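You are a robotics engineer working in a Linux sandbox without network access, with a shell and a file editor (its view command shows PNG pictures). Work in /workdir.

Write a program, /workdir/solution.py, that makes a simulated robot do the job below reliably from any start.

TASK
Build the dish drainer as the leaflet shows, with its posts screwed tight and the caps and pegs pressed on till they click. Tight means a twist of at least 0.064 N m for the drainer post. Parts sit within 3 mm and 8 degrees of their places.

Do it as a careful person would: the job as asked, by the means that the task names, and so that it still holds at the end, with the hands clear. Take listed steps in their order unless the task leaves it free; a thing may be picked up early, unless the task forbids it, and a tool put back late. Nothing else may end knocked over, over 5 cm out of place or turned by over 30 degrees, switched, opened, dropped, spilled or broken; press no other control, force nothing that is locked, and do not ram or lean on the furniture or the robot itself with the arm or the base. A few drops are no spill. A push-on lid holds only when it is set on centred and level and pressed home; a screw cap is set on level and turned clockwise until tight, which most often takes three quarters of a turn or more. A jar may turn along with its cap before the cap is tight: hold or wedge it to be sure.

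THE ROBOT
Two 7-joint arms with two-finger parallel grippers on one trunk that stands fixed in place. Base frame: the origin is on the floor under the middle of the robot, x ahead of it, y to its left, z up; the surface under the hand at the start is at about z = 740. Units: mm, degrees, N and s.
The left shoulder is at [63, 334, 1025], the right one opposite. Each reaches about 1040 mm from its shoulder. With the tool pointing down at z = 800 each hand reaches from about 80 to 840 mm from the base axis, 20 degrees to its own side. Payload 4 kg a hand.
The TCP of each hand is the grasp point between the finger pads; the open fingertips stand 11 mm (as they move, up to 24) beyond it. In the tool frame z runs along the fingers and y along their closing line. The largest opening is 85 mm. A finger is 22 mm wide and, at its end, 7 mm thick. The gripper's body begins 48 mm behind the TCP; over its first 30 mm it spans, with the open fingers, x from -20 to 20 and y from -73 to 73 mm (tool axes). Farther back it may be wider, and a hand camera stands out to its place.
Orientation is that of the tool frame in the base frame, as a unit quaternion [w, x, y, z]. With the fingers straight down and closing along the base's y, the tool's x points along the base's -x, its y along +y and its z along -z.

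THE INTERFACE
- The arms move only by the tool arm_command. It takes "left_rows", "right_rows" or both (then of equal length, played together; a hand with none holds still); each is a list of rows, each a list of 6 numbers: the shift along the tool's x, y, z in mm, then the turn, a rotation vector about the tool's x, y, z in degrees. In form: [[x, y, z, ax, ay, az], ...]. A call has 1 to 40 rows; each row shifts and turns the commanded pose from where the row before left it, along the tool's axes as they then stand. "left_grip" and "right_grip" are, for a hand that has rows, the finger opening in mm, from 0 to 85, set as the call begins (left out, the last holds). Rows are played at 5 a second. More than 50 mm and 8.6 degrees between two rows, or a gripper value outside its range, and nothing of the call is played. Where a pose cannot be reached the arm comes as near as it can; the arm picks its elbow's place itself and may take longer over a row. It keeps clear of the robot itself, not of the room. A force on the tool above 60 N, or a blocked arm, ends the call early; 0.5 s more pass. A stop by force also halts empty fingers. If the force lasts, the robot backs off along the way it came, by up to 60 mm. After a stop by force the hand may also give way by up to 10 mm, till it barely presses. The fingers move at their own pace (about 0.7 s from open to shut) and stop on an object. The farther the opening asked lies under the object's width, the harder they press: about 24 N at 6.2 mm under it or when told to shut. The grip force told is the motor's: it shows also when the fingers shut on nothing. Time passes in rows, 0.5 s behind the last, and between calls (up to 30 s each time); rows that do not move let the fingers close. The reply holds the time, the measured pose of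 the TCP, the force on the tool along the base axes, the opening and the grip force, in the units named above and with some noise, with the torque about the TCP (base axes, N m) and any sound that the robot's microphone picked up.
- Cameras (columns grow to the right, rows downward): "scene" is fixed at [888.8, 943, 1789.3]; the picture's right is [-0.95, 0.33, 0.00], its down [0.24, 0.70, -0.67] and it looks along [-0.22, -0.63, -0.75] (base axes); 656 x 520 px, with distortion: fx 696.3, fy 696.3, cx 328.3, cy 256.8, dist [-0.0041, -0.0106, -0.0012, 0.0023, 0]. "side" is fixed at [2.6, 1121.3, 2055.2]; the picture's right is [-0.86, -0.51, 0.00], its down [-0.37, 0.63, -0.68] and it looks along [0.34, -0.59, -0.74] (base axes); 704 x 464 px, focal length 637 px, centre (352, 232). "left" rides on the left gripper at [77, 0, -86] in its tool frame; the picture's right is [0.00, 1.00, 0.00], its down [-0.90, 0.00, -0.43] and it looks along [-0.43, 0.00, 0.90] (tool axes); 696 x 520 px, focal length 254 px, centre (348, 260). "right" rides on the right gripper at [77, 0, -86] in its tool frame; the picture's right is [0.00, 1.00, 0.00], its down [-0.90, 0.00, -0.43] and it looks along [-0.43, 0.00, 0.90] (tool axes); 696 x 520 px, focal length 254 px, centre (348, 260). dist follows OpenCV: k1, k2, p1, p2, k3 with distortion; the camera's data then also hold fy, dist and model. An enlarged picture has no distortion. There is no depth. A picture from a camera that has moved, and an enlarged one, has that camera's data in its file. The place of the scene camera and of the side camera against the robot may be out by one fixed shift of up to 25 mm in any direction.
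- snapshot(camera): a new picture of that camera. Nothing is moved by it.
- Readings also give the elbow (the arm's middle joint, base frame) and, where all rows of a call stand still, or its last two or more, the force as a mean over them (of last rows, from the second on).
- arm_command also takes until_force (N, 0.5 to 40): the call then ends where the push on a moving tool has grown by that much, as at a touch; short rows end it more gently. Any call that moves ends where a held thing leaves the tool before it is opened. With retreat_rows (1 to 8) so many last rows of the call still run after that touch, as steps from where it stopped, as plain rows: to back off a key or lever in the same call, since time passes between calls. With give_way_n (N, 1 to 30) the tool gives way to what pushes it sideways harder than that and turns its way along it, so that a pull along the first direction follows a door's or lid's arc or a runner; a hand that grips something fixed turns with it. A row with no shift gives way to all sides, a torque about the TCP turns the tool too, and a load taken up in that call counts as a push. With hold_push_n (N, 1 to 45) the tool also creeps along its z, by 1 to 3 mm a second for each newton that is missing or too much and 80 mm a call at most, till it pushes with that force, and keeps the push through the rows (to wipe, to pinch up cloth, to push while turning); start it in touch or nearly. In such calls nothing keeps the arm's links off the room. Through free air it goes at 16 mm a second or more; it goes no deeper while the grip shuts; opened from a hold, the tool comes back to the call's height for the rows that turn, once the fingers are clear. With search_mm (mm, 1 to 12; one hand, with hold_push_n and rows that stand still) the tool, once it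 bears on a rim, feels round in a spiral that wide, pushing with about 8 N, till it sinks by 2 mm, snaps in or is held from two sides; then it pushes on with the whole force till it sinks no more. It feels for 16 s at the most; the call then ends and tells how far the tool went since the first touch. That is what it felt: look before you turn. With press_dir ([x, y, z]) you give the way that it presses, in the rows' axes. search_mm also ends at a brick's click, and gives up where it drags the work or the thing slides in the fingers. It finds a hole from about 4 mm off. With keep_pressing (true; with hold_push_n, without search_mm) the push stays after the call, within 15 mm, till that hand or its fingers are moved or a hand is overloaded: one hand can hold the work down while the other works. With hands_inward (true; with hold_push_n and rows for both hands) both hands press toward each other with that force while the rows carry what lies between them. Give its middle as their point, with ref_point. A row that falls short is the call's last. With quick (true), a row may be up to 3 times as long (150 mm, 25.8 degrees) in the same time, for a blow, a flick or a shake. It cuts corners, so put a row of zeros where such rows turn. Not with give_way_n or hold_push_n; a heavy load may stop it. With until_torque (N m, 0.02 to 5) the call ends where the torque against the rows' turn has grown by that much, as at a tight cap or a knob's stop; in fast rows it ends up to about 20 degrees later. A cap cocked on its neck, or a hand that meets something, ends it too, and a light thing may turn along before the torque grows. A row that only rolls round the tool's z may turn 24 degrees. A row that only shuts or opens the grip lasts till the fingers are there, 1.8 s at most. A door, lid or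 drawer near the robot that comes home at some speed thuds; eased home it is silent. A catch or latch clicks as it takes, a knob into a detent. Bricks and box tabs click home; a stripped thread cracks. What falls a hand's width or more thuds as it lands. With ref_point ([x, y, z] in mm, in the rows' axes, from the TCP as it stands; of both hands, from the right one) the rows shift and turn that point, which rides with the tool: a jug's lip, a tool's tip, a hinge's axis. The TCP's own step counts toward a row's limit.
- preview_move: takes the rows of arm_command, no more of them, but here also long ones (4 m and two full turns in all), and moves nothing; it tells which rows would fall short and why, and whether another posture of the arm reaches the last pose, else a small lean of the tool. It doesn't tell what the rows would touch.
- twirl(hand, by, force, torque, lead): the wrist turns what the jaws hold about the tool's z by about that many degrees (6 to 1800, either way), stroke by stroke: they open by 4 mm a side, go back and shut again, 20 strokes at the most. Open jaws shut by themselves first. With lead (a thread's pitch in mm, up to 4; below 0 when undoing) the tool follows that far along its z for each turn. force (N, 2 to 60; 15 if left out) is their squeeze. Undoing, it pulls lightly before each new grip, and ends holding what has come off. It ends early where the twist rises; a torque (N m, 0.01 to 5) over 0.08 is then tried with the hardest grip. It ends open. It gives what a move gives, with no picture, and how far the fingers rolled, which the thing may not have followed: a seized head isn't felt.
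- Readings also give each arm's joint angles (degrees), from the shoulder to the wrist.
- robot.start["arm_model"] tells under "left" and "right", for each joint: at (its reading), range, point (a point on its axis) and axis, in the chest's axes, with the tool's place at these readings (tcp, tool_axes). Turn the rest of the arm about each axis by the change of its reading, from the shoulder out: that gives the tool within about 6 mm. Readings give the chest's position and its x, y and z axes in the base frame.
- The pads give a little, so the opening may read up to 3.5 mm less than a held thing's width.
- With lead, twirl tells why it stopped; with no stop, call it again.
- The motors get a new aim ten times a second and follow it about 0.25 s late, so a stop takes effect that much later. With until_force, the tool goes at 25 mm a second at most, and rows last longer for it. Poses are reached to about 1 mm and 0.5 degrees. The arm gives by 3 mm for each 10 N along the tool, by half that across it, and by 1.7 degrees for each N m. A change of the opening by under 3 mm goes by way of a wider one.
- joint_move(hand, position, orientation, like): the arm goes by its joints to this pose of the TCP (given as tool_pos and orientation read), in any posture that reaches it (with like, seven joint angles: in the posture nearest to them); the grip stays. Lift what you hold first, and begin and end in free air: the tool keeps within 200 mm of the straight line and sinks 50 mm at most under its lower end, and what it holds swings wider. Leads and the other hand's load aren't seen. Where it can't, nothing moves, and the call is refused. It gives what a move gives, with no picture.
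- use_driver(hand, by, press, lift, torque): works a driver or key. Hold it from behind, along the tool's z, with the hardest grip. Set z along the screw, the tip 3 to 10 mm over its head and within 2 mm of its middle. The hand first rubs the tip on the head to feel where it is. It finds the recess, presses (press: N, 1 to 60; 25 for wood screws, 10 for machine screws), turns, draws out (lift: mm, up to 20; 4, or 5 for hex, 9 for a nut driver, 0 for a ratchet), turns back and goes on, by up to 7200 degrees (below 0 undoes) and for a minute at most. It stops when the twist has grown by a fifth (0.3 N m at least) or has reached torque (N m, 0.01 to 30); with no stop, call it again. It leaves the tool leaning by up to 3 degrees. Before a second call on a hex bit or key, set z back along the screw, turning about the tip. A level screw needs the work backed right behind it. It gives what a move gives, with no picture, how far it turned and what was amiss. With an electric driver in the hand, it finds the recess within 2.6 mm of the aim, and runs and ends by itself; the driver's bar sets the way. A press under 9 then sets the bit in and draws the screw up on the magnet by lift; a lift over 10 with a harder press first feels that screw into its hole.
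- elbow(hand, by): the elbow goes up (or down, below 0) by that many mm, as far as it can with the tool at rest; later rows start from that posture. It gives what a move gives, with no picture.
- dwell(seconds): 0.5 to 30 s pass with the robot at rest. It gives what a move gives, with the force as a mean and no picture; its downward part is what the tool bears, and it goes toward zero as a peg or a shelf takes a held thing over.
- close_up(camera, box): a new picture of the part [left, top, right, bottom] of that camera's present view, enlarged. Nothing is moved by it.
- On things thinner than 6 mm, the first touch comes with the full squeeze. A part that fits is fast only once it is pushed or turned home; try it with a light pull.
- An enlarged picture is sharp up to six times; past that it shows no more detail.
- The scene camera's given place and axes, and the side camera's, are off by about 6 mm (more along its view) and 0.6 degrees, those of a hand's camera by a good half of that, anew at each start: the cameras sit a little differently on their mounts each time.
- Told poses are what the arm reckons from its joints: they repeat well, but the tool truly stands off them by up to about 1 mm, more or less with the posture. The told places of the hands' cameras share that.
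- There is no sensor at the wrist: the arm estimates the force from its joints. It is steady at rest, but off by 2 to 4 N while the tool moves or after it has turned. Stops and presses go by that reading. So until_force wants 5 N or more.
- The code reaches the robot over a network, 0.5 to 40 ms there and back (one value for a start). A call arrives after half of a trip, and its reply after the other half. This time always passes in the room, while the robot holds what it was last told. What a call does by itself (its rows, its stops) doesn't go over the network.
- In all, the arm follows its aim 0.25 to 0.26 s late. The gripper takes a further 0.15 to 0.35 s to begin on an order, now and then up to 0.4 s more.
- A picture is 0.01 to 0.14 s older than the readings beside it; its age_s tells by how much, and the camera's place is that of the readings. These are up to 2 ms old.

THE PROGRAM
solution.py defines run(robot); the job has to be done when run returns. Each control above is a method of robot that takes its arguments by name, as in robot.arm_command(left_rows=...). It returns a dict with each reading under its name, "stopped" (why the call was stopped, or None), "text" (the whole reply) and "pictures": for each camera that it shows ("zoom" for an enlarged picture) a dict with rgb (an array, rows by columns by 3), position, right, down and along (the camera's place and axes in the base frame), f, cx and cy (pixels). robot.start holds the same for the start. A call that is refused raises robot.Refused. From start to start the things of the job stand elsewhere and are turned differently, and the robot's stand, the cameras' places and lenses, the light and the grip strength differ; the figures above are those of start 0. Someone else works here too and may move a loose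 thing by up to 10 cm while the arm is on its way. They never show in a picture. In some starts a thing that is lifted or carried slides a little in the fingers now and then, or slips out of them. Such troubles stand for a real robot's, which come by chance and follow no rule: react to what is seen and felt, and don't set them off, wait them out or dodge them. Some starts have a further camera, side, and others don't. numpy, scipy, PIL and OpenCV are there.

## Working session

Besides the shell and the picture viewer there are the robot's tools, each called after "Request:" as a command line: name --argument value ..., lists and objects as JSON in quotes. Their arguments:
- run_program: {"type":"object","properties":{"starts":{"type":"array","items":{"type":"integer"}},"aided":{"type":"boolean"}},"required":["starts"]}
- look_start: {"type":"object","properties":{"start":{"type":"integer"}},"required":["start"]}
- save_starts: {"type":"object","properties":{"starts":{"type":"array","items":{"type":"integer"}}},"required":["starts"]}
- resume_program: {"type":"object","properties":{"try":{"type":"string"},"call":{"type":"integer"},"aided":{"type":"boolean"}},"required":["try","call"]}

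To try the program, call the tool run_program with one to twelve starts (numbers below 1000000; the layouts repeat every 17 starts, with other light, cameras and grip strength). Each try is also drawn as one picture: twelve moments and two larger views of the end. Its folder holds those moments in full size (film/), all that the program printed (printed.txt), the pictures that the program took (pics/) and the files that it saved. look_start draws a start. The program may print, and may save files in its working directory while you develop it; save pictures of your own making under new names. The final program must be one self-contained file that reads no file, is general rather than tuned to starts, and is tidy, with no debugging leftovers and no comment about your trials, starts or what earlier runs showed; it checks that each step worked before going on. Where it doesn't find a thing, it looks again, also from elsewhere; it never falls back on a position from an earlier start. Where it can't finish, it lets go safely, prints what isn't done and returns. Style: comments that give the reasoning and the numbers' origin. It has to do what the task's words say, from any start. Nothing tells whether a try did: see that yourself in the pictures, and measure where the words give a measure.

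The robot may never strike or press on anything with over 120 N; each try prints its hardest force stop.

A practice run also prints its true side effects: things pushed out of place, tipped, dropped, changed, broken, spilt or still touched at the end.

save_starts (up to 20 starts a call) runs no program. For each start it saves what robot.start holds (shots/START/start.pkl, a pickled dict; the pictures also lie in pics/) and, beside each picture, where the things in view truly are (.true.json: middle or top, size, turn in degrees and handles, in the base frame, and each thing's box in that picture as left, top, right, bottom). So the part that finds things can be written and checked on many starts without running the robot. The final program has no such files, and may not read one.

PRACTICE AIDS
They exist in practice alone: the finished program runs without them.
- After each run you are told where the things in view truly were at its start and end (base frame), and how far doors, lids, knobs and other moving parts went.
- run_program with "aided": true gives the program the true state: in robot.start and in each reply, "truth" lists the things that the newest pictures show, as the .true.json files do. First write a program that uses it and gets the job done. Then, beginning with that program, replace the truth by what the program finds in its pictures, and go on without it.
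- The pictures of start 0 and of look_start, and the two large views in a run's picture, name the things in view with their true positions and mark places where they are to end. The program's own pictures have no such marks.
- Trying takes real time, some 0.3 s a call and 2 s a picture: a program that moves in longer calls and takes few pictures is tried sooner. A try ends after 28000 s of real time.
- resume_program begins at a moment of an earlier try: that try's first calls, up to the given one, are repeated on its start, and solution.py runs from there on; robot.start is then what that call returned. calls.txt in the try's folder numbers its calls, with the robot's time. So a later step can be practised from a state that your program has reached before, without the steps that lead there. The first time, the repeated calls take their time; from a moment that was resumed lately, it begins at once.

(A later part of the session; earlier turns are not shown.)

```bash
cd /workdir; cat src/f_job.py
```

```text
# ---------------------------------------------------------------------------- the job

# seats:   poses on the base
# entry:   how far above its seat a part first meets the drainer
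# entered: a part that is lower than this has found its holes or pins
# force:   what pushes it home; it is less than makes it slide in the fingers
Step = namedtuple("Step", "shape seats entry entered force")
STEPS = (
    Step(HOOP, [pose((x, 0, 12)) @ spin(90) for x, _, _ in HOLES[::2]], 15.3, 11, 12),
    Step(POST, [pose((x, y, 18)) for x, y, _ in STUDS], 8.5, 5.8, 8),
    Step(SHELF, [SHELF_SEAT], 18, 12, 5),
    Step(CAP, [SHELF_SEAT @ pose((x, y, 4)) for x in (49, -49) for y in (-88, 88)], 14, 10, 20),
    Step(PEG, [SHELF_SEAT @ pose((0, y, 4)) for y in (-63, 63)], 10, 6.5, 20),
    Step(CUP, [SHELF_SEAT @ pose((0, 0, -58))], 62, 50, 5),
)
CLICKING = (CAP, PEG)
# A third over the 0.064 N m asked for; above 0.08, twirl also tries it with its hardest grip.
TIGHT = 0.085
# The stud's thread has a pitch of 1 mm and takes three turns. Strokes give it half a turn more,
# or a whole one where twirl cannot finish the work.
PITCH, WINDING, CRANKING = 1, 1250, 1500
TRIES = 6


def stable_rests(shape):
    """A hoop has to lie, as it can't stand on its own; a cup is never set upside down."""
    return shape.rests[1:] if shape is HOOP else shape.rests[:2]


class Job:
    """Takes the parts to their seats."""

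    def __init__(self, robot):
        self.arms = Arms(robot)
        self.bench = Bench(self.arms)
        self.hand, self.part = HANDS[0], None       # the hand and the part in work
        self.held = self.width = None               # its pose in the tool frame, and its width
        self.clicks = 0                             # the count of clicks before it went on
        self.seats = {}                             # for each shape, in the order of filling

    @property
    def tool(self):
        return self.arms.tool(self.hand)

    @property
    def clicked(self):
        return self.arms.clicks > self.clicks

    def miss(self, seat, T):
        """How far a part at this pose is from its seat: sideways, upward, and in its lean."""
        offset = inverse(self.bench.base @ seat) @ T
        return norm(offset[:2, 3]), offset[2, 3], lean_of(offset)

    def sits(self, seat, T, height=4):
        """Whether a part is in its seat. The seat allows it less play than this, and a part
        that has missed it stands on a rim, 8 mm or more too high."""
        aside, above, lean = self.miss(seat, T)
        return aside < 4 and above < height and lean < 7

    # -- choosing

    def prepare(self):
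        """Surveys the table, and settles from which end each row of seats is filled."""
        self.bench.survey()
        for step in STEPS:
            self.seats[step.shape] = max(step.seats, step.seats[::-1],
                                         key=functools.partial(self.ease, step))

    def ease(self, step, seats):
        """Rates an order of seats. Starting far from the parts, little is carried over what is
        fitted. But a fallen hoop can only be brought by a slanted hand, from the side of the
        empty holes, so for hoops the choice of grips at the last seat counts."""
        bench, goals = self.bench, self.bench.base @ np.array(seats)
        if step.shape is not HOOP:
            return sum(norm(goals[0, :3, 3] - part.centre) for part in bench.parts(step.shape))
        terrain = Terrain(bench.ground, bench.things() + [(HOOP, goal) for goal in goals[:-1]])
        slanted = np.array([each.tool for each in GRIPS[HOOP][0][len(SLANTS):]])
        tools = combined(goals[-1] @ spin(EITHER_WAY), slanted)
        return np.isfinite([place_costs(hand, tools, 6, terrain, step.entry)
                            for hand in HANDS]).sum()

    def choose(self, shape, goal):
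        """Picks the next part and has a fresh look at it: one that is at the goal already or in
        the way on the drainer, else one that has given no trouble, stands upright and is near."""
        def trouble(part):
            distance = norm(part.pose[:3, 3] - goal[:3, 3])
            in_the_way = bench.is_on_tray(part, 10)
            return distance > 30, part.tries - 2 * in_the_way, lean_of(part.pose) > 10, distance

        bench, parts = self.bench, self.bench.parts(shape)
        self.part = (bench.locate(min(parts, key=trouble)) if parts
                     else bench.seek(shape, bench.look_round()))
        if self.part is None:
            raise Setback(f"no {shape.name} was found")
        self.part.tries += 1

    def free_places(self, rests, hands):
        """Poses for the part on the bare table or tray, with room all round and in good reach of
        each of these hands in turn; those between the arms come first."""
        shape, heights = self.part.shape, self.bench.terrain(self.part).heights
        level = sum(distance_to(np.abs(heights - z) > 1.5) for z in (TABLE, TRAY_FLOOR))
        room = np.minimum(level, distance_to(self.bench.traps(self.part)) - 15) - shape.radius
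        spots = CORNER + CELL * np.moveaxis(np.indices(GRID), 0, -1)
        costs = np.where(room > 4, norm(spots - MIDDLE) - 4 * np.minimum(room, 55), np.inf)
        places = []
        for hand in hands * 6:
            own = np.where(np.abs(norm(spots - SHOULDER[hand][:2]) - 490) < 190, costs, np.inf)
            if np.isfinite(own.min()):
                spot = spots.reshape(-1, 2)[own.argmin()]
                costs[around(spot, 100) > 0] = np.inf
                ground = pose((*spot, heights[cell_of(spot)]))
                places += [ground @ spin(yaw) @ pose(shape.centre(rest) * (-1, -1, 0)) @ rest
                           for rest, period in rests for yaw in range(0, max(period, 1), 45)]
        return places

    def plan(self, goal, entry):
        """A move to the goal, else to a place from which there is one, else just out, else None."""
        part, shape, terrain = self.part, self.part.shape, self.bench.terrain(self.part)
        tools = {hand: self.arms.tool(hand) for hand in HANDS}
        first, again = itertools.tee(grasps(shape, part.pose, terrain, part.failed))
        move = plan_move(shape, first, goal, terrain, tools, entry)
        if move:
            return move
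        options = list(again)
        for place in self.free_places(stable_rests(shape), HANDS):
            move = plan_move(shape, options, place, terrain, tools, 0)
            onward = grasps(shape, place, terrain)
            if move and plan_move(shape, onward, goal, terrain, tools, entry):
                return move
        return plan_rescue(shape, part.pose, terrain, part.failed)

    def plan_push(self):
        """A push that gives the part more room, or None. A part in its rack must not be pushed."""
        bench, part = self.bench, self.part
        if part.shape in (HOOP, POST) and lean_of(part.pose) < 15:
            return None
        return best_push(part.shape, part.pose, bench.terrain(part), bench.terrain(), bench.table)

    # -- taking and carrying

    def take(self, move):
        arms, bench, part, shape = self.arms, self.bench, self.part, self.part.shape
        self.hand = hand = move.hand
        held, opening = inverse(move.pick) @ part.pose, min(move.grip.width + move.gap, 85)
        tips = moved(move.pick, gripper_points(round(opening))[0])[:, 2].min()
        rise = moved(part.pose, shape.vertices)[:, 2].max() + 15 - tips
        part.failed.append(move)
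        bench.move(hand, raised(move.pick, rise), opening)

        # A last look, in case the part has been moved while the hand was on its way.
        view = arms.look(hand, moved(part.pose, shape.vertices))
        found = fit(shape, part.pose, [view], (1.5, 1.5, 0.3, 0.3, 0.3, 1),
                    known=bench.screens(part))
        if found.seen > 10:
            if found.agreement < 0.45 or norm(shape.centre(found.pose) - part.centre) > 5:
                raise Setback(f"the {shape.name} is not where it was")
            part.pose = found.pose
        pick = part.pose @ inverse(held)
        arms.settle(hand, raised(pick, rise), 1)
        arms.lower(hand, rise, SLOW)
        if self.tool[2, 3] - pick[2, 3] > 4:
            raise Setback(f"the fingers met something above the {shape.name}")

        # The fingers centre the part along their closing line, and only along that.
        self.held, self.width = inverse(self.tool) @ part.pose, move.grip.width
        self.held[1, 3] -= (inverse(self.tool) @ pick)[1, 3]
        bench.busy = hand
        arms.set_fingers(hand, 0)
        self.check_hold()
        part.failed.pop()
        # The rack's holes are 15 mm deep; the part is drawn out slowly so that it doesn't jam.
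        arms.follow(hand, [raised(self.tool, 24)], SLOW)
        self.check_hold()

    def push(self, hand, first, shift):
        """Pushes the part with the shut fingers, starting from the pose `first`."""
        arms, part = self.arms, self.part
        self.hand = hand
        self.bench.move(hand, raised(first, 40), 0)
        arms.settle(hand, raised(first, 30), 1)
        arms.lower(hand, 30, SLOW)
        if self.tool[2, 3] - first[2, 3] > 6:
            raise Setback(f"the fingers met something beside the {part.shape.name}")
        first = self.tool
        arms.play(hand, rows_through(np.array([first, shift @ first]), SLOW), until_force=TOUCH)
        part.pose, part.failed = pose(self.tool[:3, 3] - first[:3, 3]) @ part.pose, []
        arms.rise(hand, 45)

    def check_hold(self):
        """The pads give by up to 3.5 mm; empty fingers read under 0.8 mm."""
        self.part.pose = self.tool @ self.held
        if not max(self.width - 4.5, 0.8) < self.arms.opening(self.hand) < self.width + 3:
            raise Setback(f"the {self.part.shape.name} is not in the fingers")

    def carry(self, goals, entry, height):
        """Brings the held part to this height over the nearest goal that it can be set on."""
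        bench, part = self.bench, self.part
        place = plan_place(self.hand, self.tool, part.shape, self.held, self.width, goals,
                           bench.terrain(part), entry) if goals else None
        if place is None:
            raise Setback(f"held like this, the {part.shape.name} does not get to its place")
        place = raised(place, height)
        distance, angle = apart(self.tool, place)
        if distance > 30 or angle > 20:
            bench.move(self.hand, place, part=part, held=self.held)
        else:
            self.arms.settle(self.hand, place)
        self.check_hold()

    def look_at_held(self):
        """Measures how the part sits in the fingers, and where the drainer is."""
        part, shape = self.part, self.part.shape
        self.check_hold()
        views, known = self.bench.close_views(self.hand, part), self.bench.screens(part)
        # A cap's outline hardly shows how it is turned; the grasp tells that better.
        turns = np.array([1.5, 2.5, 1]) * (0.3 if shape is CAP else 1)
        found = fit(shape, part.pose, views, (2, 0.5, 1.5, *turns), self.tool, known)
        if found.agreement < 0.75:
            # It may have slid: down, or round the line between the pads.
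            pads = self.tool @ pose((0, 0, finger_reach(self.width) - 12))
            guesses = [raised(pads @ pose(turn=(0, swing, 0)) @ inverse(pads) @ part.pose, -drop)
                       for swing in ((0,) if shape is CAP else (0, 12, -12, 30, -30))
                       for drop in (0, 8, 16)]
            slid = max((fit(shape, guess, views, (4, 0.8, 4, *2 * turns), self.tool, known)
                        for guess in guesses), key=merit)
            if slid.agreement > found.agreement + 0.15:
                found = slid
        if found.agreement > 0.45:
            part.pose, self.held = found.pose, inverse(self.tool) @ found.pose

    def let_go(self):
        self.part.pose = self.tool @ self.held
        self.arms.set_fingers(self.hand, self.width + LEAVE_GAP)
        self.bench.busy = None
        self.arms.rise(self.hand, 45)

    def put_down(self, places):
        self.carry(places, 0, 20)
        self.arms.lower(self.hand, 21)
        self.let_go()

    # -- fitting

    def hover(self, step, seat):
        goal = self.bench.base @ seat
        self.carry([goal], step.entry, step.entry + 25)
        self.bench.post_watcher(self.hand, self.part, step.shape.centre(raised(goal, step.entry)))

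    def insert(self, step, seat):
        """Lowers the held part into its seat and presses it down."""
        arms, hand = self.arms, self.hand

        def height():
            return self.miss(seat, self.tool @ self.held)[1]

        self.hover(step, seat)
        for _ in range(6):
            self.look_at_held()
            aside, _, lean = self.miss(seat, self.part.pose)
            if aside > 5 or lean > 5:
                self.hover(step, seat)
                continue
            self.carry([self.bench.base @ seat], step.entry, step.entry + 6)
            self.clicks = arms.clicks
            arms.lower(hand, height() + 1)
            if height() > step.entered:
                arms.press(hand, 8, 2, search_mm=4)
            if height() < step.entered:
                if not self.clicked:
                    arms.press(hand, step.force, 2)
                # It may have slid in the fingers instead. A click rules that out, and so does
                # the cup's long way down; the other parts are looked at.
                if step.shape in (HOOP, POST, SHELF):
                    self.look_at_held()
                self.check_hold()
                if self.clicked or self.sits(seat, self.part.pose, step.entered):
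                    return
            arms.rise(hand, step.entry + 25 - height())
        raise Setback(f"the {step.shape.name} does not enter its seat")

    def bring(self, step, seat):
        """Takes the part to its seat, if need be by way of a place where it is gripped anew."""
        goal = self.bench.base @ seat
        for _ in range(4):
            move = self.plan(goal, step.entry)
            push = self.plan_push() if move is None or len(self.part.failed) > 2 else None
            if push:
                self.push(*push)
            elif move is None:
                raise Setback(f"the fingers can't get at the {step.shape.name}")
            elif move.goal is goal:
                self.take(move)
                self.insert(step, seat)
                self.let_go()
                return
            else:
                self.take(move)
                if move.goal is None:
                    self.set_aside()
                else:
                    self.put_down([move.goal])
            if not self.bench.examine(self.part):
                raise Setback(f"the {step.shape.name} did not stay as it was set down")
        raise Setback(f"the {step.shape.name} still lies awkwardly")

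    def press_home(self, shape, seat):
        """Presses a part on its pin with the shut fingertips, harder if it doesn't click."""
        arms, bench, goal = self.arms, self.bench, self.bench.base @ seat
        top, terrain = shape.vertices[:, 2].max(), bench.terrain(self.part)
        for slant, hand in itertools.product(SLANTS, (self.hand, OTHER[self.hand])):
            touch = inverse(grip((0, 0, top), 0, 0, slant).tool)
            place = plan_place(hand, arms.tool(hand), shape, touch, 0, [goal], terrain, 1)
            if place is not None:
                self.hand = hand
                bench.move(hand, raised(place, 22), 0)
                arms.settle(hand, raised(place, 18))
                arms.lower(hand, 20)
                for force in (30, 45):
                    if not self.clicked:
                        arms.press(hand, force, 2)
                arms.rise(hand, 45)
                arms.set_fingers(hand, 40)
                return
        raise Setback(f"no hand can press on the {shape.name}")

    def wind(self, stroke, angle, squeezed, pace):
        """Turns the post by at least this angle, stroke by stroke. Once it is tight the pads
        slide on it, so the squeeze limits the twist."""
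        arms, hand = self.arms, self.hand
        turning = raised(stroke, -np.arange(len(stroke)) * 10 / 360 * PITCH)
        for count in range(int(np.ceil(angle / 10 / (len(stroke) - 1)))):
            if count:
                arms.follow(hand, stroke[::-1], pace, rest=1)
            arms.settle(hand, stroke[0], 1.2)
            try:
                arms.set_fingers(hand, squeezed)
                if not 9.5 < arms.opening(hand) < 17:
                    raise Setback("the post is not between the fingers")
                arms.follow(hand, self.tool @ inverse(stroke[0]) @ turning, pace)
            finally:
                arms.set_fingers(hand, 14 + LEAVE_GAP)

    def screw(self, seat):
        """Turns the post on its stud clockwise; tells whether the wrist felt it get tight."""
        arms, post = self.arms, self.part
        post.pose = pose((*post.pose[:2, 3], TABLE + seat[2, 3]))
        hand, stroke = plan_stroke(post.pose, self.bench.terrain(post), self.hand)
        if hand is None:
            raise Setback("no hand can turn the post")
        self.hand, upright = hand, lean_of(stroke[0]) > 177
        self.bench.move(hand, raised(stroke[0], 45), 14 + LEAVE_GAP)
        if arms.lower(hand, 42, SLOW):
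            raise Setback("the fingers met something above the post")
        self.bench.strayed = True
        if upright:
            # twirl's strokes are short and slow, so it only does the end.
            self.wind(stroke, WINDING, 9, BRISK)
            third = len(stroke) // 3
            arms.follow(hand, stroke[:third:-1], BRISK, rest=1)
            arms.settle(hand, stroke[third + 1], 1)
            for _ in range(3):
                arms.call("twirl", hand=hand, by=720, force=20, torque=TIGHT, lead=PITCH)
                if "rose to the torque" in arms.now["text"]:
                    break
            else:
                raise Setback("the post does not get tight")
        else:
            self.wind(stroke, CRANKING, 0, STEADY)
        arms.rise(hand, 45)
        return upright

    def confirm(self, seat, height):
        """Checks that the part is in its seat: from where the hands are, else from closer by."""
        bench, part = self.bench, self.part
        views = bench.close_views(self.hand, part)
        part.pose = bench.base @ seat
        found = fit(part.shape, part.pose, views, (2, 2, 3, 2, 2, 2), known=bench.screens(part))
        if not (found.agreement > 0.6 and self.sits(seat, found.pose, height)
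                or bench.examine(part) and self.sits(seat, part.pose, height)):
            raise Setback(f"the {part.shape.name} is not home in its seat")

    def install(self, step, number):
        """One try at filling a seat."""
        bench, shape, seat = self.bench, step.shape, self.seats[step.shape][number]
        self.recover()
        self.choose(shape, bench.base @ seat)
        # After a setback the part may be in its seat already. A post may have been turned and
        # must stay there; a cap or peg that has not clicked is taken off and set on anew.
        seated = self.sits(seat, self.part.pose, step.entered)
        if not seated or shape in CLICKING and not self.clicked:
            self.bring(step, seat)
        if shape in CLICKING:
            if not self.clicked:
                self.press_home(shape, seat)
            if not self.clicked:
                raise Setback(f"the {shape.name} does not click")
        elif shape is POST and not self.screw(seat):
            # With no twist to go by, the height has to tell: a loose post stands 3 mm higher.
            self.confirm(seat, 1.8)
        else:
            self.confirm(seat, 4)
        bench.loose.remove(self.part)
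        bench.fitted.append((shape, seat))
        self.part, self.clicks = None, self.arms.clicks

    def check_clicks(self):
        """If a cap or peg was heard to come off later on, all are pressed once more."""
        clicking = [(shape, seat) for shape, seat in self.bench.fitted if shape in CLICKING]
        for shape, seat in clicking:
            self.clicks = self.arms.clicks
            if self.clicks < len(clicking):
                self.press_home(shape, seat)
        if self.arms.clicks < len(clicking):
            raise Setback("a cap or peg has come loose")

    # -- setbacks

    def set_aside(self):
        """Frees the hand. What it holds is set down as it lies best. Where the fingertips stand
        out too far for that, it is let go just above the table, and at the worst right here."""
        arms, shape = self.arms, self.part.shape
        turns = [rest for rest, _ in stable_rests(shape)] + [self.tool @ self.held]
        for rests in stable_rests(shape), [(shape.set_down(T, 14), 360) for T in turns]:
            with contextlib.suppress(Setback):
                self.check_hold()
                self.put_down(self.free_places(rests, (self.hand,)))
            if not self.bench.busy:
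                return
        if arms.opening(self.hand) > 0.8:
            arms.lower(self.hand, self.tool[2, 3] - TABLE, SLOW)
        self.let_go()

    def recover(self):
        """Puts things in order after a setback, and finds out where they are now."""
        if self.bench.busy:
            self.set_aside()
        if self.bench.strayed:
            self.bench.seek_drainer()
        part, self.part = self.part, None
        if part is not None:
            self.bench.locate(part)

    def persist(self, action):
        """Tries an action anew after each setback; tells whether it was done."""
        for _ in range(TRIES):
            try:
                action()
                return True
            # The other two come from sums on a picture that shows nothing to work on.
            except (Setback, ValueError, cv2.error) as setback:
                print(f"Setback: {setback}.")
        return False

    def withdraw(self):
        """Ends with empty hands, well clear of the work."""
        if self.bench.busy:
            self.set_aside()
        for hand in HANDS:
            self.bench.move(hand, PARKED[hand])

    def build(self):
        """Does the tasks in their order, and returns the names of those that are left."""
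        tasks = [("finding the parts", self.prepare)]
        tasks += [(f"{step.shape.name} {number + 1}", functools.partial(self.install, step, number))
                  for step in STEPS for number in range(len(step.seats))]
        tasks += [("making sure of the clicks", self.check_clicks)]
        while tasks and self.persist(tasks[0][1]):
            tasks.pop(0)
        if not self.persist(self.withdraw):
            tasks.append(("getting the hands clear", self.withdraw))
        return [name for name, _ in tasks]


def run(robot):
    left = Job(robot).build()
    print("Not done: " + ", ".join(left) + "." if left else "The dish drainer is built.")
```

```bash
cd /workdir; cat src/b_vision.py
```

```text
# ---------------------------------------------------------------------------- pictures

# The hand camera in the tool frame, as the robot's description gives it.
CAMERA = pose((76.9, 0, -86), (0, -25.5, 0)) @ spin(90)
FOCAL, PICTURE = 254.2, np.array([696, 520])
COLOURS = ("dark", "pink", "plain")
# For each, the least step across an edge that stands out from shading, as a share of the
# brightness there.
LEAST_STEP = np.array([0.14, 0.22, 0.04])

# A grid on the table, wider than both arms reach.
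CELL, CORNER, GRID = 2.0, np.array([60.0, -860.0]), (560, 860)


def cell_of(points):
    index = np.rint((np.asarray(points)[..., :2] - CORNER) / CELL).astype(int)
    return np.clip(index[..., 0], 0, GRID[0] - 1), np.clip(index[..., 1], 0, GRID[1] - 1)


def widened(image, margin):
    size = 2 * int(margin / CELL) + 1
    return cv2.dilate(image, cv2.getStructuringElement(cv2.MORPH_ELLIPSE, (size, size)))


def around(point, radius):
    area = np.zeros(GRID, np.uint8)
    i, j = cell_of(point)
    return cv2.circle(area, (int(j), int(i)), int(radius / CELL), 1, -1)


def distance_to(mask):
    return CELL * cv2.distanceTransform((mask == 0).astype(np.uint8), cv2.DIST_L2, 5)


class View:
    """One picture of a hand camera. `lens` holds that camera's mounting error and white."""

    def __init__(self, picture, lens, told, opening):
        self.lens, self.told = lens, told
        self.focal = picture["f"]
        self.centre = np.array([picture["cx"], picture["cy"]]) - 0.5
        self.rgb = picture["rgb"]
        self.size = np.array(self.rgb.shape[1::-1])
        light, red, warm = self.layers()
        # Toward the inside of a dark, a pink and a grey thing, one of these layers rises. Green
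        # counts as bright, which sets the table's shade apart from the gloss on a black part.
        self.signs = np.dstack([2.5 * np.minimum(red, 0) - light,
                                (red - warm / 2) / (light + 12), red])
        self.hand_pieces = [moved(told @ inverse(CAMERA), piece)
                            for piece in sum(gripper_pieces(opening), [])[:-2]]

    @property
    def fingers(self):
        return self.cover(self.hand_pieces, 1 + self.focal / 100)

    @property
    def eye(self):
        return self.told @ self.lens.error

    def project(self, points, eye=None):
        eye = self.eye if eye is None else eye
        local = (points - eye[:3, 3]) @ eye[:3, :3]
        return self.centre + self.focal * local[..., :2] / np.maximum(local[..., 2:], 5)

    def scale(self, points):
        """Pixels per mm at these points."""
        return self.focal / np.maximum((points - self.eye[:3, 3]) @ self.eye[:3, 2], 5)

    def cover(self, pieces, margin=0):
        """A mask of what these pieces cover in the picture."""
        mask = np.zeros(self.rgb.shape[:2], np.uint8)
        for piece in pieces:
            uv = np.clip(self.project(piece), -20000, 20000)
            if (uv.max(0) > 0).all() and (uv.min(0) < self.size).all():
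                eighths = np.rint(uv * 8).astype(np.int32)
                cv2.fillConvexPoly(mask, cv2.convexHull(eighths), 1, shift=3)
        return cv2.dilate(mask, np.ones((2 * int(margin) + 1,) * 2)) if margin >= 1 else mask

    def layers(self):
        """Brightness, red less green, and red less blue, smoothed against the grain."""
        rgb = cv2.GaussianBlur(self.rgb.astype(np.float32) / self.lens.white, (0, 0), 0.8)
        return rgb.mean(2), rgb[..., 0] - rgb[..., 1], rgb[..., 0] - rgb[..., 2]

    def sample(self, uv):
        """The three signs at these pixels (rows x columns x 2)."""
        return cv2.remap(self.signs, uv.astype(np.float32), None, cv2.INTER_LINEAR,
                         borderMode=cv2.BORDER_REPLICATE)

    def share(self, colour):
        """How surely each pixel has this colour, from 0 to 1."""
        light, red, warm = self.layers()
        if colour == "dark":
            # Darker than its surroundings within about 25 mm, so that shade does not count.
            width = 2 * int(self.focal / 25) + 1
            around = cv2.morphologyEx(light, cv2.MORPH_CLOSE, np.ones((width, width)))
            # Shade on the table keeps about 17 grey levels of green; blur and gloss lend a thin
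            # black thing up to 10.
            neutral = (red < 0.5 * light + 5) & (red > -11)
            value = np.where(neutral, (0.82 - (light + 3) / (around + 3)) / 0.25, 0)
        elif colour == "pink":
            value = (red / (light + 7) - 0.45) / 0.3
        elif colour == "table":
            # In greenish light the robot's black stand has the same hue, but only 5 levels of it.
            value = np.minimum((-red / (light + 7) - 0.06) / 0.06, (-red - 5) / 4)
        elif colour == "board":
            value = np.where(red < 0.45 * light, (warm / (light + 7) - 0.28) / 0.1, 0)
        else:
            value = 1 - self.share("table") - self.share("board")
        return np.clip(value, 0, 1).astype(np.float32)

    def mapping(self, height):
        """The homography from the table's grid, laid at this height, to the picture."""
        eye = self.eye
        steps = np.c_[(0, CELL, 0), (CELL, 0, 0), np.r_[CORNER, height] - eye[:3, 3]]
        lens = np.array([[self.focal, 0, self.centre[0]], [0, self.focal, self.centre[1]], UP])
        return lens @ eye[:3, :3].T @ steps

    def from_above(self, image, height):
        """The image thrown onto the table's grid at this height, as far as 780 mm from the lens."""
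        mapping = self.mapping(height)
        plane = cv2.warpPerspective(image, mapping, GRID[::-1],
                                    flags=cv2.INTER_LINEAR | cv2.WARP_INVERSE_MAP)
        depth = mapping[2]
        ahead = np.add.outer(np.arange(GRID[0]) * depth[1], np.arange(GRID[1]) * depth[0])
        return plane * (np.abs(ahead + depth[2] - 400) < 380)


class Evidence:
    """How well several views agree that a point in space has a colour.

    With a `backdrop`, an area of the table, only what is seen against that counts."""

    def __init__(self, views, colour, known=(), backdrop=None):
        self.images = []
        for view in views:
            valid = 1 - np.maximum(view.fingers, view.cover(known, 1)).astype(np.float32)
            if backdrop is not None:
                valid *= cv2.warpPerspective(backdrop, view.mapping(TABLE), view.size)
            self.images.append((view, view.share(colour) * valid, valid))
        self.planes = {}

    def at(self, height):
        height = 2 * round(height / 2)
        if height not in self.planes:
            hits = sum(view.from_above(image, height) for view, image, _ in self.images)
            looks = sum(view.from_above(valid, height) for view, _, valid in self.images)
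            self.planes[height] = hits / (looks + 0.2)
        return self.planes[height]


# ---------------------------------------------------------------------------- fitting

Outline = namedtuple("Outline", "points normals colours")
# Of the outline's points, so many are in sight, and so many of those lie on an edge.
Fit = namedtuple("Fit", "pose agreement seen count")


def merit(found):
    """Good agreement over few points may be chance, so the count weighs in."""
    return found.agreement * np.sqrt(found.count)


def trust(shape, found, views):
    """Shadows and the edges of other things can match 0.55 of a part's outline, or 0.75 where
    they lack its colour. So the share of its cores that have the colour counts in too."""
    shares = [cv2.remap(view.share(shape.colour), view.project(moved(found.pose, shape.cores))[None]
                        .astype(np.float32), None, cv2.INTER_LINEAR) for view in views]
    return found.agreement + np.mean(shares) / 3


def is_sure(found):
    """For a fit of the base. One that is off by one hole misses two of the ten holes and half of
    the tray's outline, and so stays under 0.7."""
    return found.agreement > 0.72 and found.count > 60


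def outline(shape, T, view, known=()):
    """Points of the model that lie on its visible outline, with outward normals in the picture."""
    points, normals, colours = [], [], []
    for colour, piece in shape.marks:
        uv = view.project(moved(T, piece))
        order = cv2.convexHull(uv.astype(np.float32), returnPoints=False)[:, 0]
        order = np.r_[order, order[0]]
        sides = np.diff(uv[order], axis=0)
        run = np.r_[0, np.cumsum(norm(sides))]
        count = int(np.clip(run[-1] / (2 + view.focal / 130), 6, 200))
        at = (np.arange(count) + 0.5) * run[-1] / count
        side = sides[np.clip(np.searchsorted(run, at) - 1, 0, len(sides) - 1)]
        points.append(np.stack([np.interp(at, run, piece[order, k]) for k in range(3)], 1))
        normals.append(side[:, ::-1] * (1, -1) / (norm(side)[:, None] + 1e-9))
        colours.append(np.full(count, COLOURS.index(colour)))
    points, normals, colours = map(np.concatenate, (points, normals, colours))
    own = [piece for colour, piece in shape.marks if colour != "plain"] + list(shape.screens)
    hidden = view.cover([moved(T, piece) for piece in own])
    if shape.colour == "pink":
        eye = view.eye[:3, 3]
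        hidden |= view.cover([piece for piece in view.hand_pieces
                              if norm(piece.mean(0) - eye) < norm(shape.centre(T) - eye)], 1)
    else:
        # Black on black shows no edge, or the wrong one, whichever thing is in front.
        hidden |= view.fingers | view.cover(known, 1 + view.focal / 400)
    beside = np.rint(view.project(moved(T, points)) + 2 * normals).astype(int)
    good = ((beside > 3) & (beside < view.size - 4)).all(1)
    good[good] = hidden[beside[good, 1], beside[good, 0]] == 0
    return Outline(points[good], normals[good], colours[good])


def edge_strength(view, line, inside, outside):
    """The step from the outside to the inside, also in units of the least step that counts."""
    inside, outside, colours = view.sample(inside), view.sample(outside), line.colours[:, None]
    step = np.take_along_axis(inside - outside, colours[..., None], 2)[..., 0]
    light = 10 - np.minimum(inside[..., 0], outside[..., 0])
    return step, step / np.where(colours == COLOURS.index("pink"), 1, light) / LEAST_STEP[colours]


def find_edges(view, line, T, reach):
    """For each outline point the sharpest fitting edge within reach, and whether there is one."""
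    world = moved(T, line.points)
    span = np.clip(reach * np.median(view.scale(world)), 2, 30)
    offsets = np.linspace(-span, span, 25)
    normals = line.normals[:, None]
    uv = view.project(world)[:, None] + offsets[:, None] * normals
    half = max(1.3, span / 12)
    step, strength = edge_strength(view, line, uv - half * normals, uv + half * normals)
    rows = np.arange(len(uv))
    best = (step * (1 - 0.4 * (offsets / span) ** 2))[:, 1:-1].argmax(1) + 1
    before, peak, after = step[rows, best - 1], step[rows, best], step[rows, best + 1]
    fine = np.clip(0.5 * (before - after) / np.minimum(before - 2 * peak + after, -1e-6), -2, 2)
    edges = uv[rows, best] + (fine * span / 12)[:, None] * line.normals
    return edges, (strength[rows, best] > 1) & (np.abs(fine) < 2)


def fit(shape, guess, views, spread, axes=None, known=()):
    """The pose near `guess` at which the model's outlines lie on the pictures' edges.

    `spread` tells how far the guess may be off: three shifts and three turns about the
    thing's middle, along `axes` (the base's if left out).
    """
    spread = np.array(spread, float)
    frame = pose(shape.centre(guess))
    if axes is not None:
        frame[:3, :3] = axes[:3, :3]
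    local = inverse(frame) @ guess

    def at(change):
        return frame @ pose(change[..., :3], change[..., 3:]) @ local

    def outlines(change):
        lines = [(view, outline(shape, at(change), view, known)) for view in views]
        return [(view, line) for view, line in lines if len(line.points) > 3]

    # First a coarse draw from the spread, as edges alone would settle on a neighbour.
    change, draw = np.zeros(6), np.random.default_rng(0).normal(size=(700, 6))
    draw[0] = 0
    for share, band in ((1, 2.5), (0.4, 1.8), (0.15, 1.2)) if spread[:3].max() > 1 else ():
        trials = change + draw * spread * share
        poses, score, count = at(trials), 0, 1
        for view, line in outlines(change):
            line = Outline(*(column[::1 + len(line.points) // 70] for column in line))
            uv = view.project(moved(poses, line.points)).swapaxes(0, 1)
            across = max(1.5, band * view.scale(frame[:3, 3])) * line.normals[:, None]
            strength = edge_strength(view, line, uv - across, uv + across)[1]
            score, count = score + np.clip(strength, -1, 3).sum(0), count + len(uv)
        change = trials[np.argmax(score / count - 0.01 * ((trials / spread) ** 2).sum(1))]

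    # Then Gauss-Newton on the edges. A seventh unknown lets the outline swell or shrink.
    state, prior = np.r_[change, 0], np.r_[spread, 0.2] ** -2.0
    nudges = np.r_[np.zeros((1, 6)), np.eye(6) * 0.01]
    for reach in (3, 2, 1.2, 1.2):
        matched = [(view, line, *find_edges(view, line, at(state[:6]), reach))
                   for view, line in outlines(state[:6])]
        for _ in range(3):
            normal, pull, near = np.diag(prior), -prior * state, []
            for view, line, edges, found in matched:
                world = moved(at(state[:6] + nudges), line.points)
                scale = view.scale(world[0])
                miss = ((view.project(world) - edges) * line.normals).sum(2) / scale
                slope = np.c_[(miss[1:] - miss[0]).T / 0.01, np.ones(len(edges))]
                miss, noise = miss[0] + state[6], np.hypot(0.2, 0.4 / scale)
                # A view's points share its errors, so together they weigh as 30 at most.
                weight = found * min(1, 30 / (found.sum() + 1)) / noise ** 2
                weight = weight / (1 + (miss / (noise * reach)) ** 2)
                normal, pull = normal + slope.T * weight @ slope, pull - slope.T @ (weight * miss)
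                near.extend(found / (1 + (miss / (0.5 + 0.9 / scale)) ** 4))
            state = state + np.linalg.solve(normal, pull)
    return Fit(at(state[:6]), sum(near) / max(len(near), 1), len(near), sum(near))


def candidates(shape, evidence, rests, supports, area, most):
    """The likeliest poses, by how many of the shape's cores have its colour."""
    found = []
    for (rest, period), support in itertools.product(rests, supports):
        cores = moved(raised(rest, support), np.r_[shape.cores, shape.gaps])
        anchor = cores[0] * (1, 1, 0)
        first = evidence.at(cores[0, 2]) * area
        rows, columns = np.nonzero(first > 0.45)
        keep = np.argsort(-first[rows, columns], kind="stable")[:6000]
        spots = CORNER + CELL * np.c_[rows[keep], columns[keep]]
        # Yaw steps that move the farthest core by 3 mm.
        steps = int(np.radians(period) * norm((cores - anchor)[:, :2]).max() / 3) + 1
        yaws = np.arange(steps) * period / steps
        offsets = moved(spin(yaws), cores - anchor)
        score = sum(evidence.at(core[2])[cell_of(spots[:, None] + offsets[:, k, :2])]
                    * (1 if k < len(shape.cores) else -1)
                    for k, core in enumerate(cores)) / len(shape.cores)
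        taken = []
        for k in np.argsort(-score.max(1)):
            if score[k].max() < 0.35 or len(taken) == most:
                break
            if all(norm(spots[k] - spot) > 12 for spot in taken):
                taken.append(spots[k])
                place = pose((*spots[k], support)) @ spin(yaws[score[k].argmax()])
                found.append((score[k].max(), place @ pose(-anchor) @ rest))
    return [T for _, T in sorted(found, key=lambda entry: -entry[0])]


def is_borne(shape, T, heights):
    """Whether a part at this pose touches the ground, as far as a guess and a map can tell."""
    points = moved(T, np.r_[shape.vertices, shape.cores])
    return (points[:, 2] - heights[cell_of(points)]).min() < 12


def tumbled(shape, evidence, area, heights):
    """The likeliest poses at any tilt that touch the ground, whose heights are given.

    The line through the shape's first cores is sought first, and then the turn about it."""
    levels = np.arange(TABLE + 2, TABLE + 200, 4)
    space = np.array([evidence.at(level) * area for level in levels]).ravel()
    strides = np.array([GRID[1], 1, GRID[0] * GRID[1]])

    def mean_at(spots, offsets):
        steps = np.rint(offsets / (CELL, CELL, 4)).astype(int) @ strides
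        return sum(space.take(spots[:, None] + steps[..., k], mode="clip")
                   for k in range(steps.shape[-1])) / steps.shape[-1]

    # A frame at the first core, with z along the line. Steps of 6 degrees miss by 3 mm at most.
    along = (shape.cores[1] - shape.cores[0]) / norm(shape.cores[1] - shape.cores[0])
    frame = inverse(pose(shape.cores[0], 90 * np.cross(UP, along)))
    cores, turns = moved(frame, shape.cores), spin(np.arange(0, 360, 3.0))
    aims = combined(turns[::2], pose(turn=[(0, tilt, 0) for tilt in range(0, 181, 6)]))
    spots = np.flatnonzero(space > 0.5)
    spots = spots[np.argsort(-space[spots], kind="stable")[:6000]]
    scores = mean_at(spots, moved(aims, cores[norm(cores[:, :2]) < 0.1]))
    keep = np.argsort(-scores.max(1))[:1500]
    spots, poses = spots[keep], aims[scores[keep].argmax(1), None] @ turns
    scores = mean_at(spots, moved(poses, cores))
    layers, rows, columns = np.unravel_index(spots, (len(levels), *GRID))
    poses = (pose(np.c_[CORNER + CELL * np.c_[rows, columns], levels[layers]])
             @ poses[np.arange(len(spots)), scores.argmax(1)] @ frame)
    found = []
    for T in poses[np.argsort(-scores.max(1))]:
        if is_borne(shape, T, heights) and all(
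                norm(shape.centre(T) - shape.centre(old)) > 12 for old in found):
            found.append(T)
    return found


def slot_poses(view):
    """The shelf's pose at any tilt, from the middles of its slots; a list of one or none.

    Two slots in line on each side fix the plate's plane. The right choice of them, and of the
    slots that they stand for, puts all the other slots on dark bars as well."""
    dark = np.uint8(view.share("dark") > 0.5)
    rims = cv2.findContours(dark, cv2.RETR_LIST, cv2.CHAIN_APPROX_NONE)[0]
    boxes = [cv2.boxPoints(cv2.minAreaRect(rim)) for rim in rims if len(rim) > 30]
    bars = [(box.mean(0), *sorted(np.diff(box[:3], axis=0), key=norm)) for box in boxes]
    bars = [(middle, along) for middle, across, along in bars if norm(along) > 4 * norm(across)]
    # Slots in line are 1.18 of their length apart.
    links = [np.array([a, b]) for (a, along), (b, _) in itertools.permutations(bars, 2)
             if min(norm(b - a - np.outer((1.18, -1.18), along))) < 0.15 * norm(along)]
    slots = np.array([slot.mean(0) for slot in SLOTS], np.float32)
    pairs = [slots[[a, b], :2] for a, b in np.argwhere(np.abs(cdist(slots, slots) - 35.05) < 0.2)
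             if slots[a, 1] < slots[b, 1]]
    middles, best = np.array([middle for middle, _ in bars]), (7, None)
    for one, two in itertools.permutations(links, 2):
        step, across = one[1] - one[0], two[0] - one[0]
        # Seen from above, the plate's x points to the right of its y.
        if (angle_between(step, two[1] - two[0]) < 20
                and np.linalg.det([step, across]) > step @ step):
            for left, right in itertools.product(pairs, pairs):
                if left[0, 0] < 0 < right[0, 0]:
                    mapping = cv2.getPerspectiveTransform(np.r_[left, right], np.r_[one, two])
                    uv = cv2.perspectiveTransform(slots[None, :, :2], mapping)[0]
                    score = (cdist(uv, middles).min(1) < 0.08 * norm(step)).sum()
                    best = max(best, (score, uv), key=lambda entry: entry[0])
    if best[1] is None:
        return []
    rays = (best[1] - view.centre) / view.focal
    _, turn, shift = cv2.solvePnP(slots, rays, np.eye(3), None)
    T = view.eye @ pose(shift[:, 0], np.degrees(turn[:, 0]))
    # The small drawings on the leaflet look like a shelf far behind and below it.
    return [T] if T[2, 3] > TABLE - 15 else []


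def find(shape, views, table, area, known, wanted, heights=None):
    """Up to `wanted` things of this shape in the area, the surest first. They are taken to stand
    on the table or on a board, or, with a map of heights, to have fallen anywhere on that."""
    rests, supports, spread = shape.rests[:1], LEVELS[:2], (2, 2, 1.5, 1.5, 1.5, 3)
    groups, tried, fallen = [views], 3 * wanted + 6, heights is not None
    # The walls, the floor and the robot's stand have dark lines that would pass for a part.
    backdrop = 1 - widened(1 - table, 14)
    if fallen:
        rests, supports, spread, tried = shape.rests, LEVELS, (3, 3, 3, 5, 5, 4), 10
    if shape is SHELF:
        # It may lie aslant on other things; then the views disagree, and each proposes alone.
        groups, tried = [[view] for view in views], 2 * len(supports)
        supports, spread = supports + 6, (2, 2, 5, 5, 5, 3)
    fits = []
    for group in groups:
        evidence = Evidence(group, shape.colour, known, backdrop)
        guesses = [T for T in candidates(shape, evidence, rests, supports, area, wanted + 5)
                   if not fallen or is_borne(shape, T, heights)][:tried]
        if fallen and shape is SHELF:
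            guesses = slot_poses(group[0]) or guesses
        elif fallen:
            guesses += tumbled(shape, evidence, area, heights)[:14]
        for guess in guesses:
            found = fit(shape, guess, group, spread, known=known)
            if len(group) < len(views) and found.agreement > 0.4:
                found = fit(shape, found.pose, views, spread, known=known)
            fits.append(found)
    result = []
    for new in sorted(fits, key=merit, reverse=True):
        if new.agreement > 0.4 and new.count > 12 and all(
                norm(shape.centre(new.pose) - shape.centre(old.pose)) > 15 for old in result):
            result.append(new)
    return result[:wanted]


def refit_cap(found, views):
    """A cap looks much the same whichever way it stands or lies, so every way is tried."""
    fits, middle = [found], pose(CAP.centre(found.pose))
    for rest, period in CAP.rests:
        for yaw in range(0, max(period, 1), 30):
            guess = middle @ spin(yaw) @ pose(-CAP.centre(rest)) @ rest
            fits.append(fit(CAP, guess, views, (1.5, 1.5, 1.5, 3, 3, 10)))
    return max(fits, key=lambda each: each.agreement)


def pin_end(T, views):
    """The pose of a lying post, end for end if the bright pin shows clearly better there."""
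    def contrast(view, end):
        uv = view.project(moved(end, on_axis(114, 118, 122)))
        aside = np.multiply.outer((0, -1, 1), (uv[2] - uv[0])[::-1] * (1, -1))
        pin, left, right = view.sample(uv + aside[:, None]).mean(1) * (0.01, 1, 0)
        return min(norm(pin - left), norm(pin - right))

    def shows_both(view):
        uv = view.project(moved(T, on_axis(-12, 122)))
        return ((uv > 0) & (uv < view.size)).all()

    flipped = T @ pose((0, 0, 110), (0, 180, 0))
    here, there = (sum(contrast(view, end) for view in views if shows_both(view))
                   for end in (T, flipped))
    return flipped if there > 1.2 * here else T


class Lens:
    """What is learnt about one hand camera: how it sits on its mount, and its colour cast."""

    def __init__(self):
        self.error, self.white = np.eye(4), np.ones(3, np.float32)


def calibrate(sightings):
    """Fits the cameras' mounting errors and the base's pose to the rails' holes.

    `sightings` pairs each view with the base's pose as that view alone shows it.
    """
    lenses = list(dict.fromkeys(view.lens for view, _ in sightings))
    edges = []
    for view, T in sightings:
        line = outline(HOLES_ALONE, T, view)
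        uv, found = find_edges(view, line, T, 1.2)
        edges.append((view, line.points[found], line.normals[found], uv[found]))
    start = levelled(sightings[0][1])
    # The unknowns, each in units of its described error: the base (the table's height is known),
    # the holes' seeming size, each camera's mount, and the arm's own error at each view.
    sizes = np.r_[50, 50, 1, 10, 0.5, np.tile([4, 4, 4, 0.4, 0.4, 0.4], len(lenses)),
                  np.tile([0.5, 0.5, 0.5, 0.1, 0.1, 0.1], len(edges))]

    def unpack(x):
        x = x * sizes
        errors = pose(*x[5:].reshape(-1, 2, 3).swapaxes(0, 1))
        base = pose((*start[:2, 3] + x[:2], TABLE + x[2])) @ spin(yaw_of(start) + x[3])
        return base, x[4], errors

    def misses(x):
        base, swell, errors = unpack(x)
        result = [x]
        for (view, points, normals, uv), slack in zip(edges, errors[len(lenses):]):
            world = moved(base, points)
            seen = view.project(world, view.told @ slack @ errors[lenses.index(view.lens)])
            result.append((((seen - uv) * normals).sum(1) + swell) / 0.6)
        return np.concatenate(result)

    base, _, errors = unpack(least_squares(misses, np.zeros(len(sizes)), method="lm").x)
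    for lens, error in zip(lenses, errors):
        lens.error = error
    # The tray is a neutral grey.
    for view, T in sightings:
        uv = view.project(moved(T, block(range(-130, -20, 10), (-15, 0, 15), (10,))))
        columns, rows = np.clip(uv, 0, view.size - 1).astype(int).T
        grey = np.median(view.rgb[rows, columns], 0)
        view.lens.white = np.clip(grey / grey.mean(), 0.85, 1.15).astype(np.float32)
    return base
```

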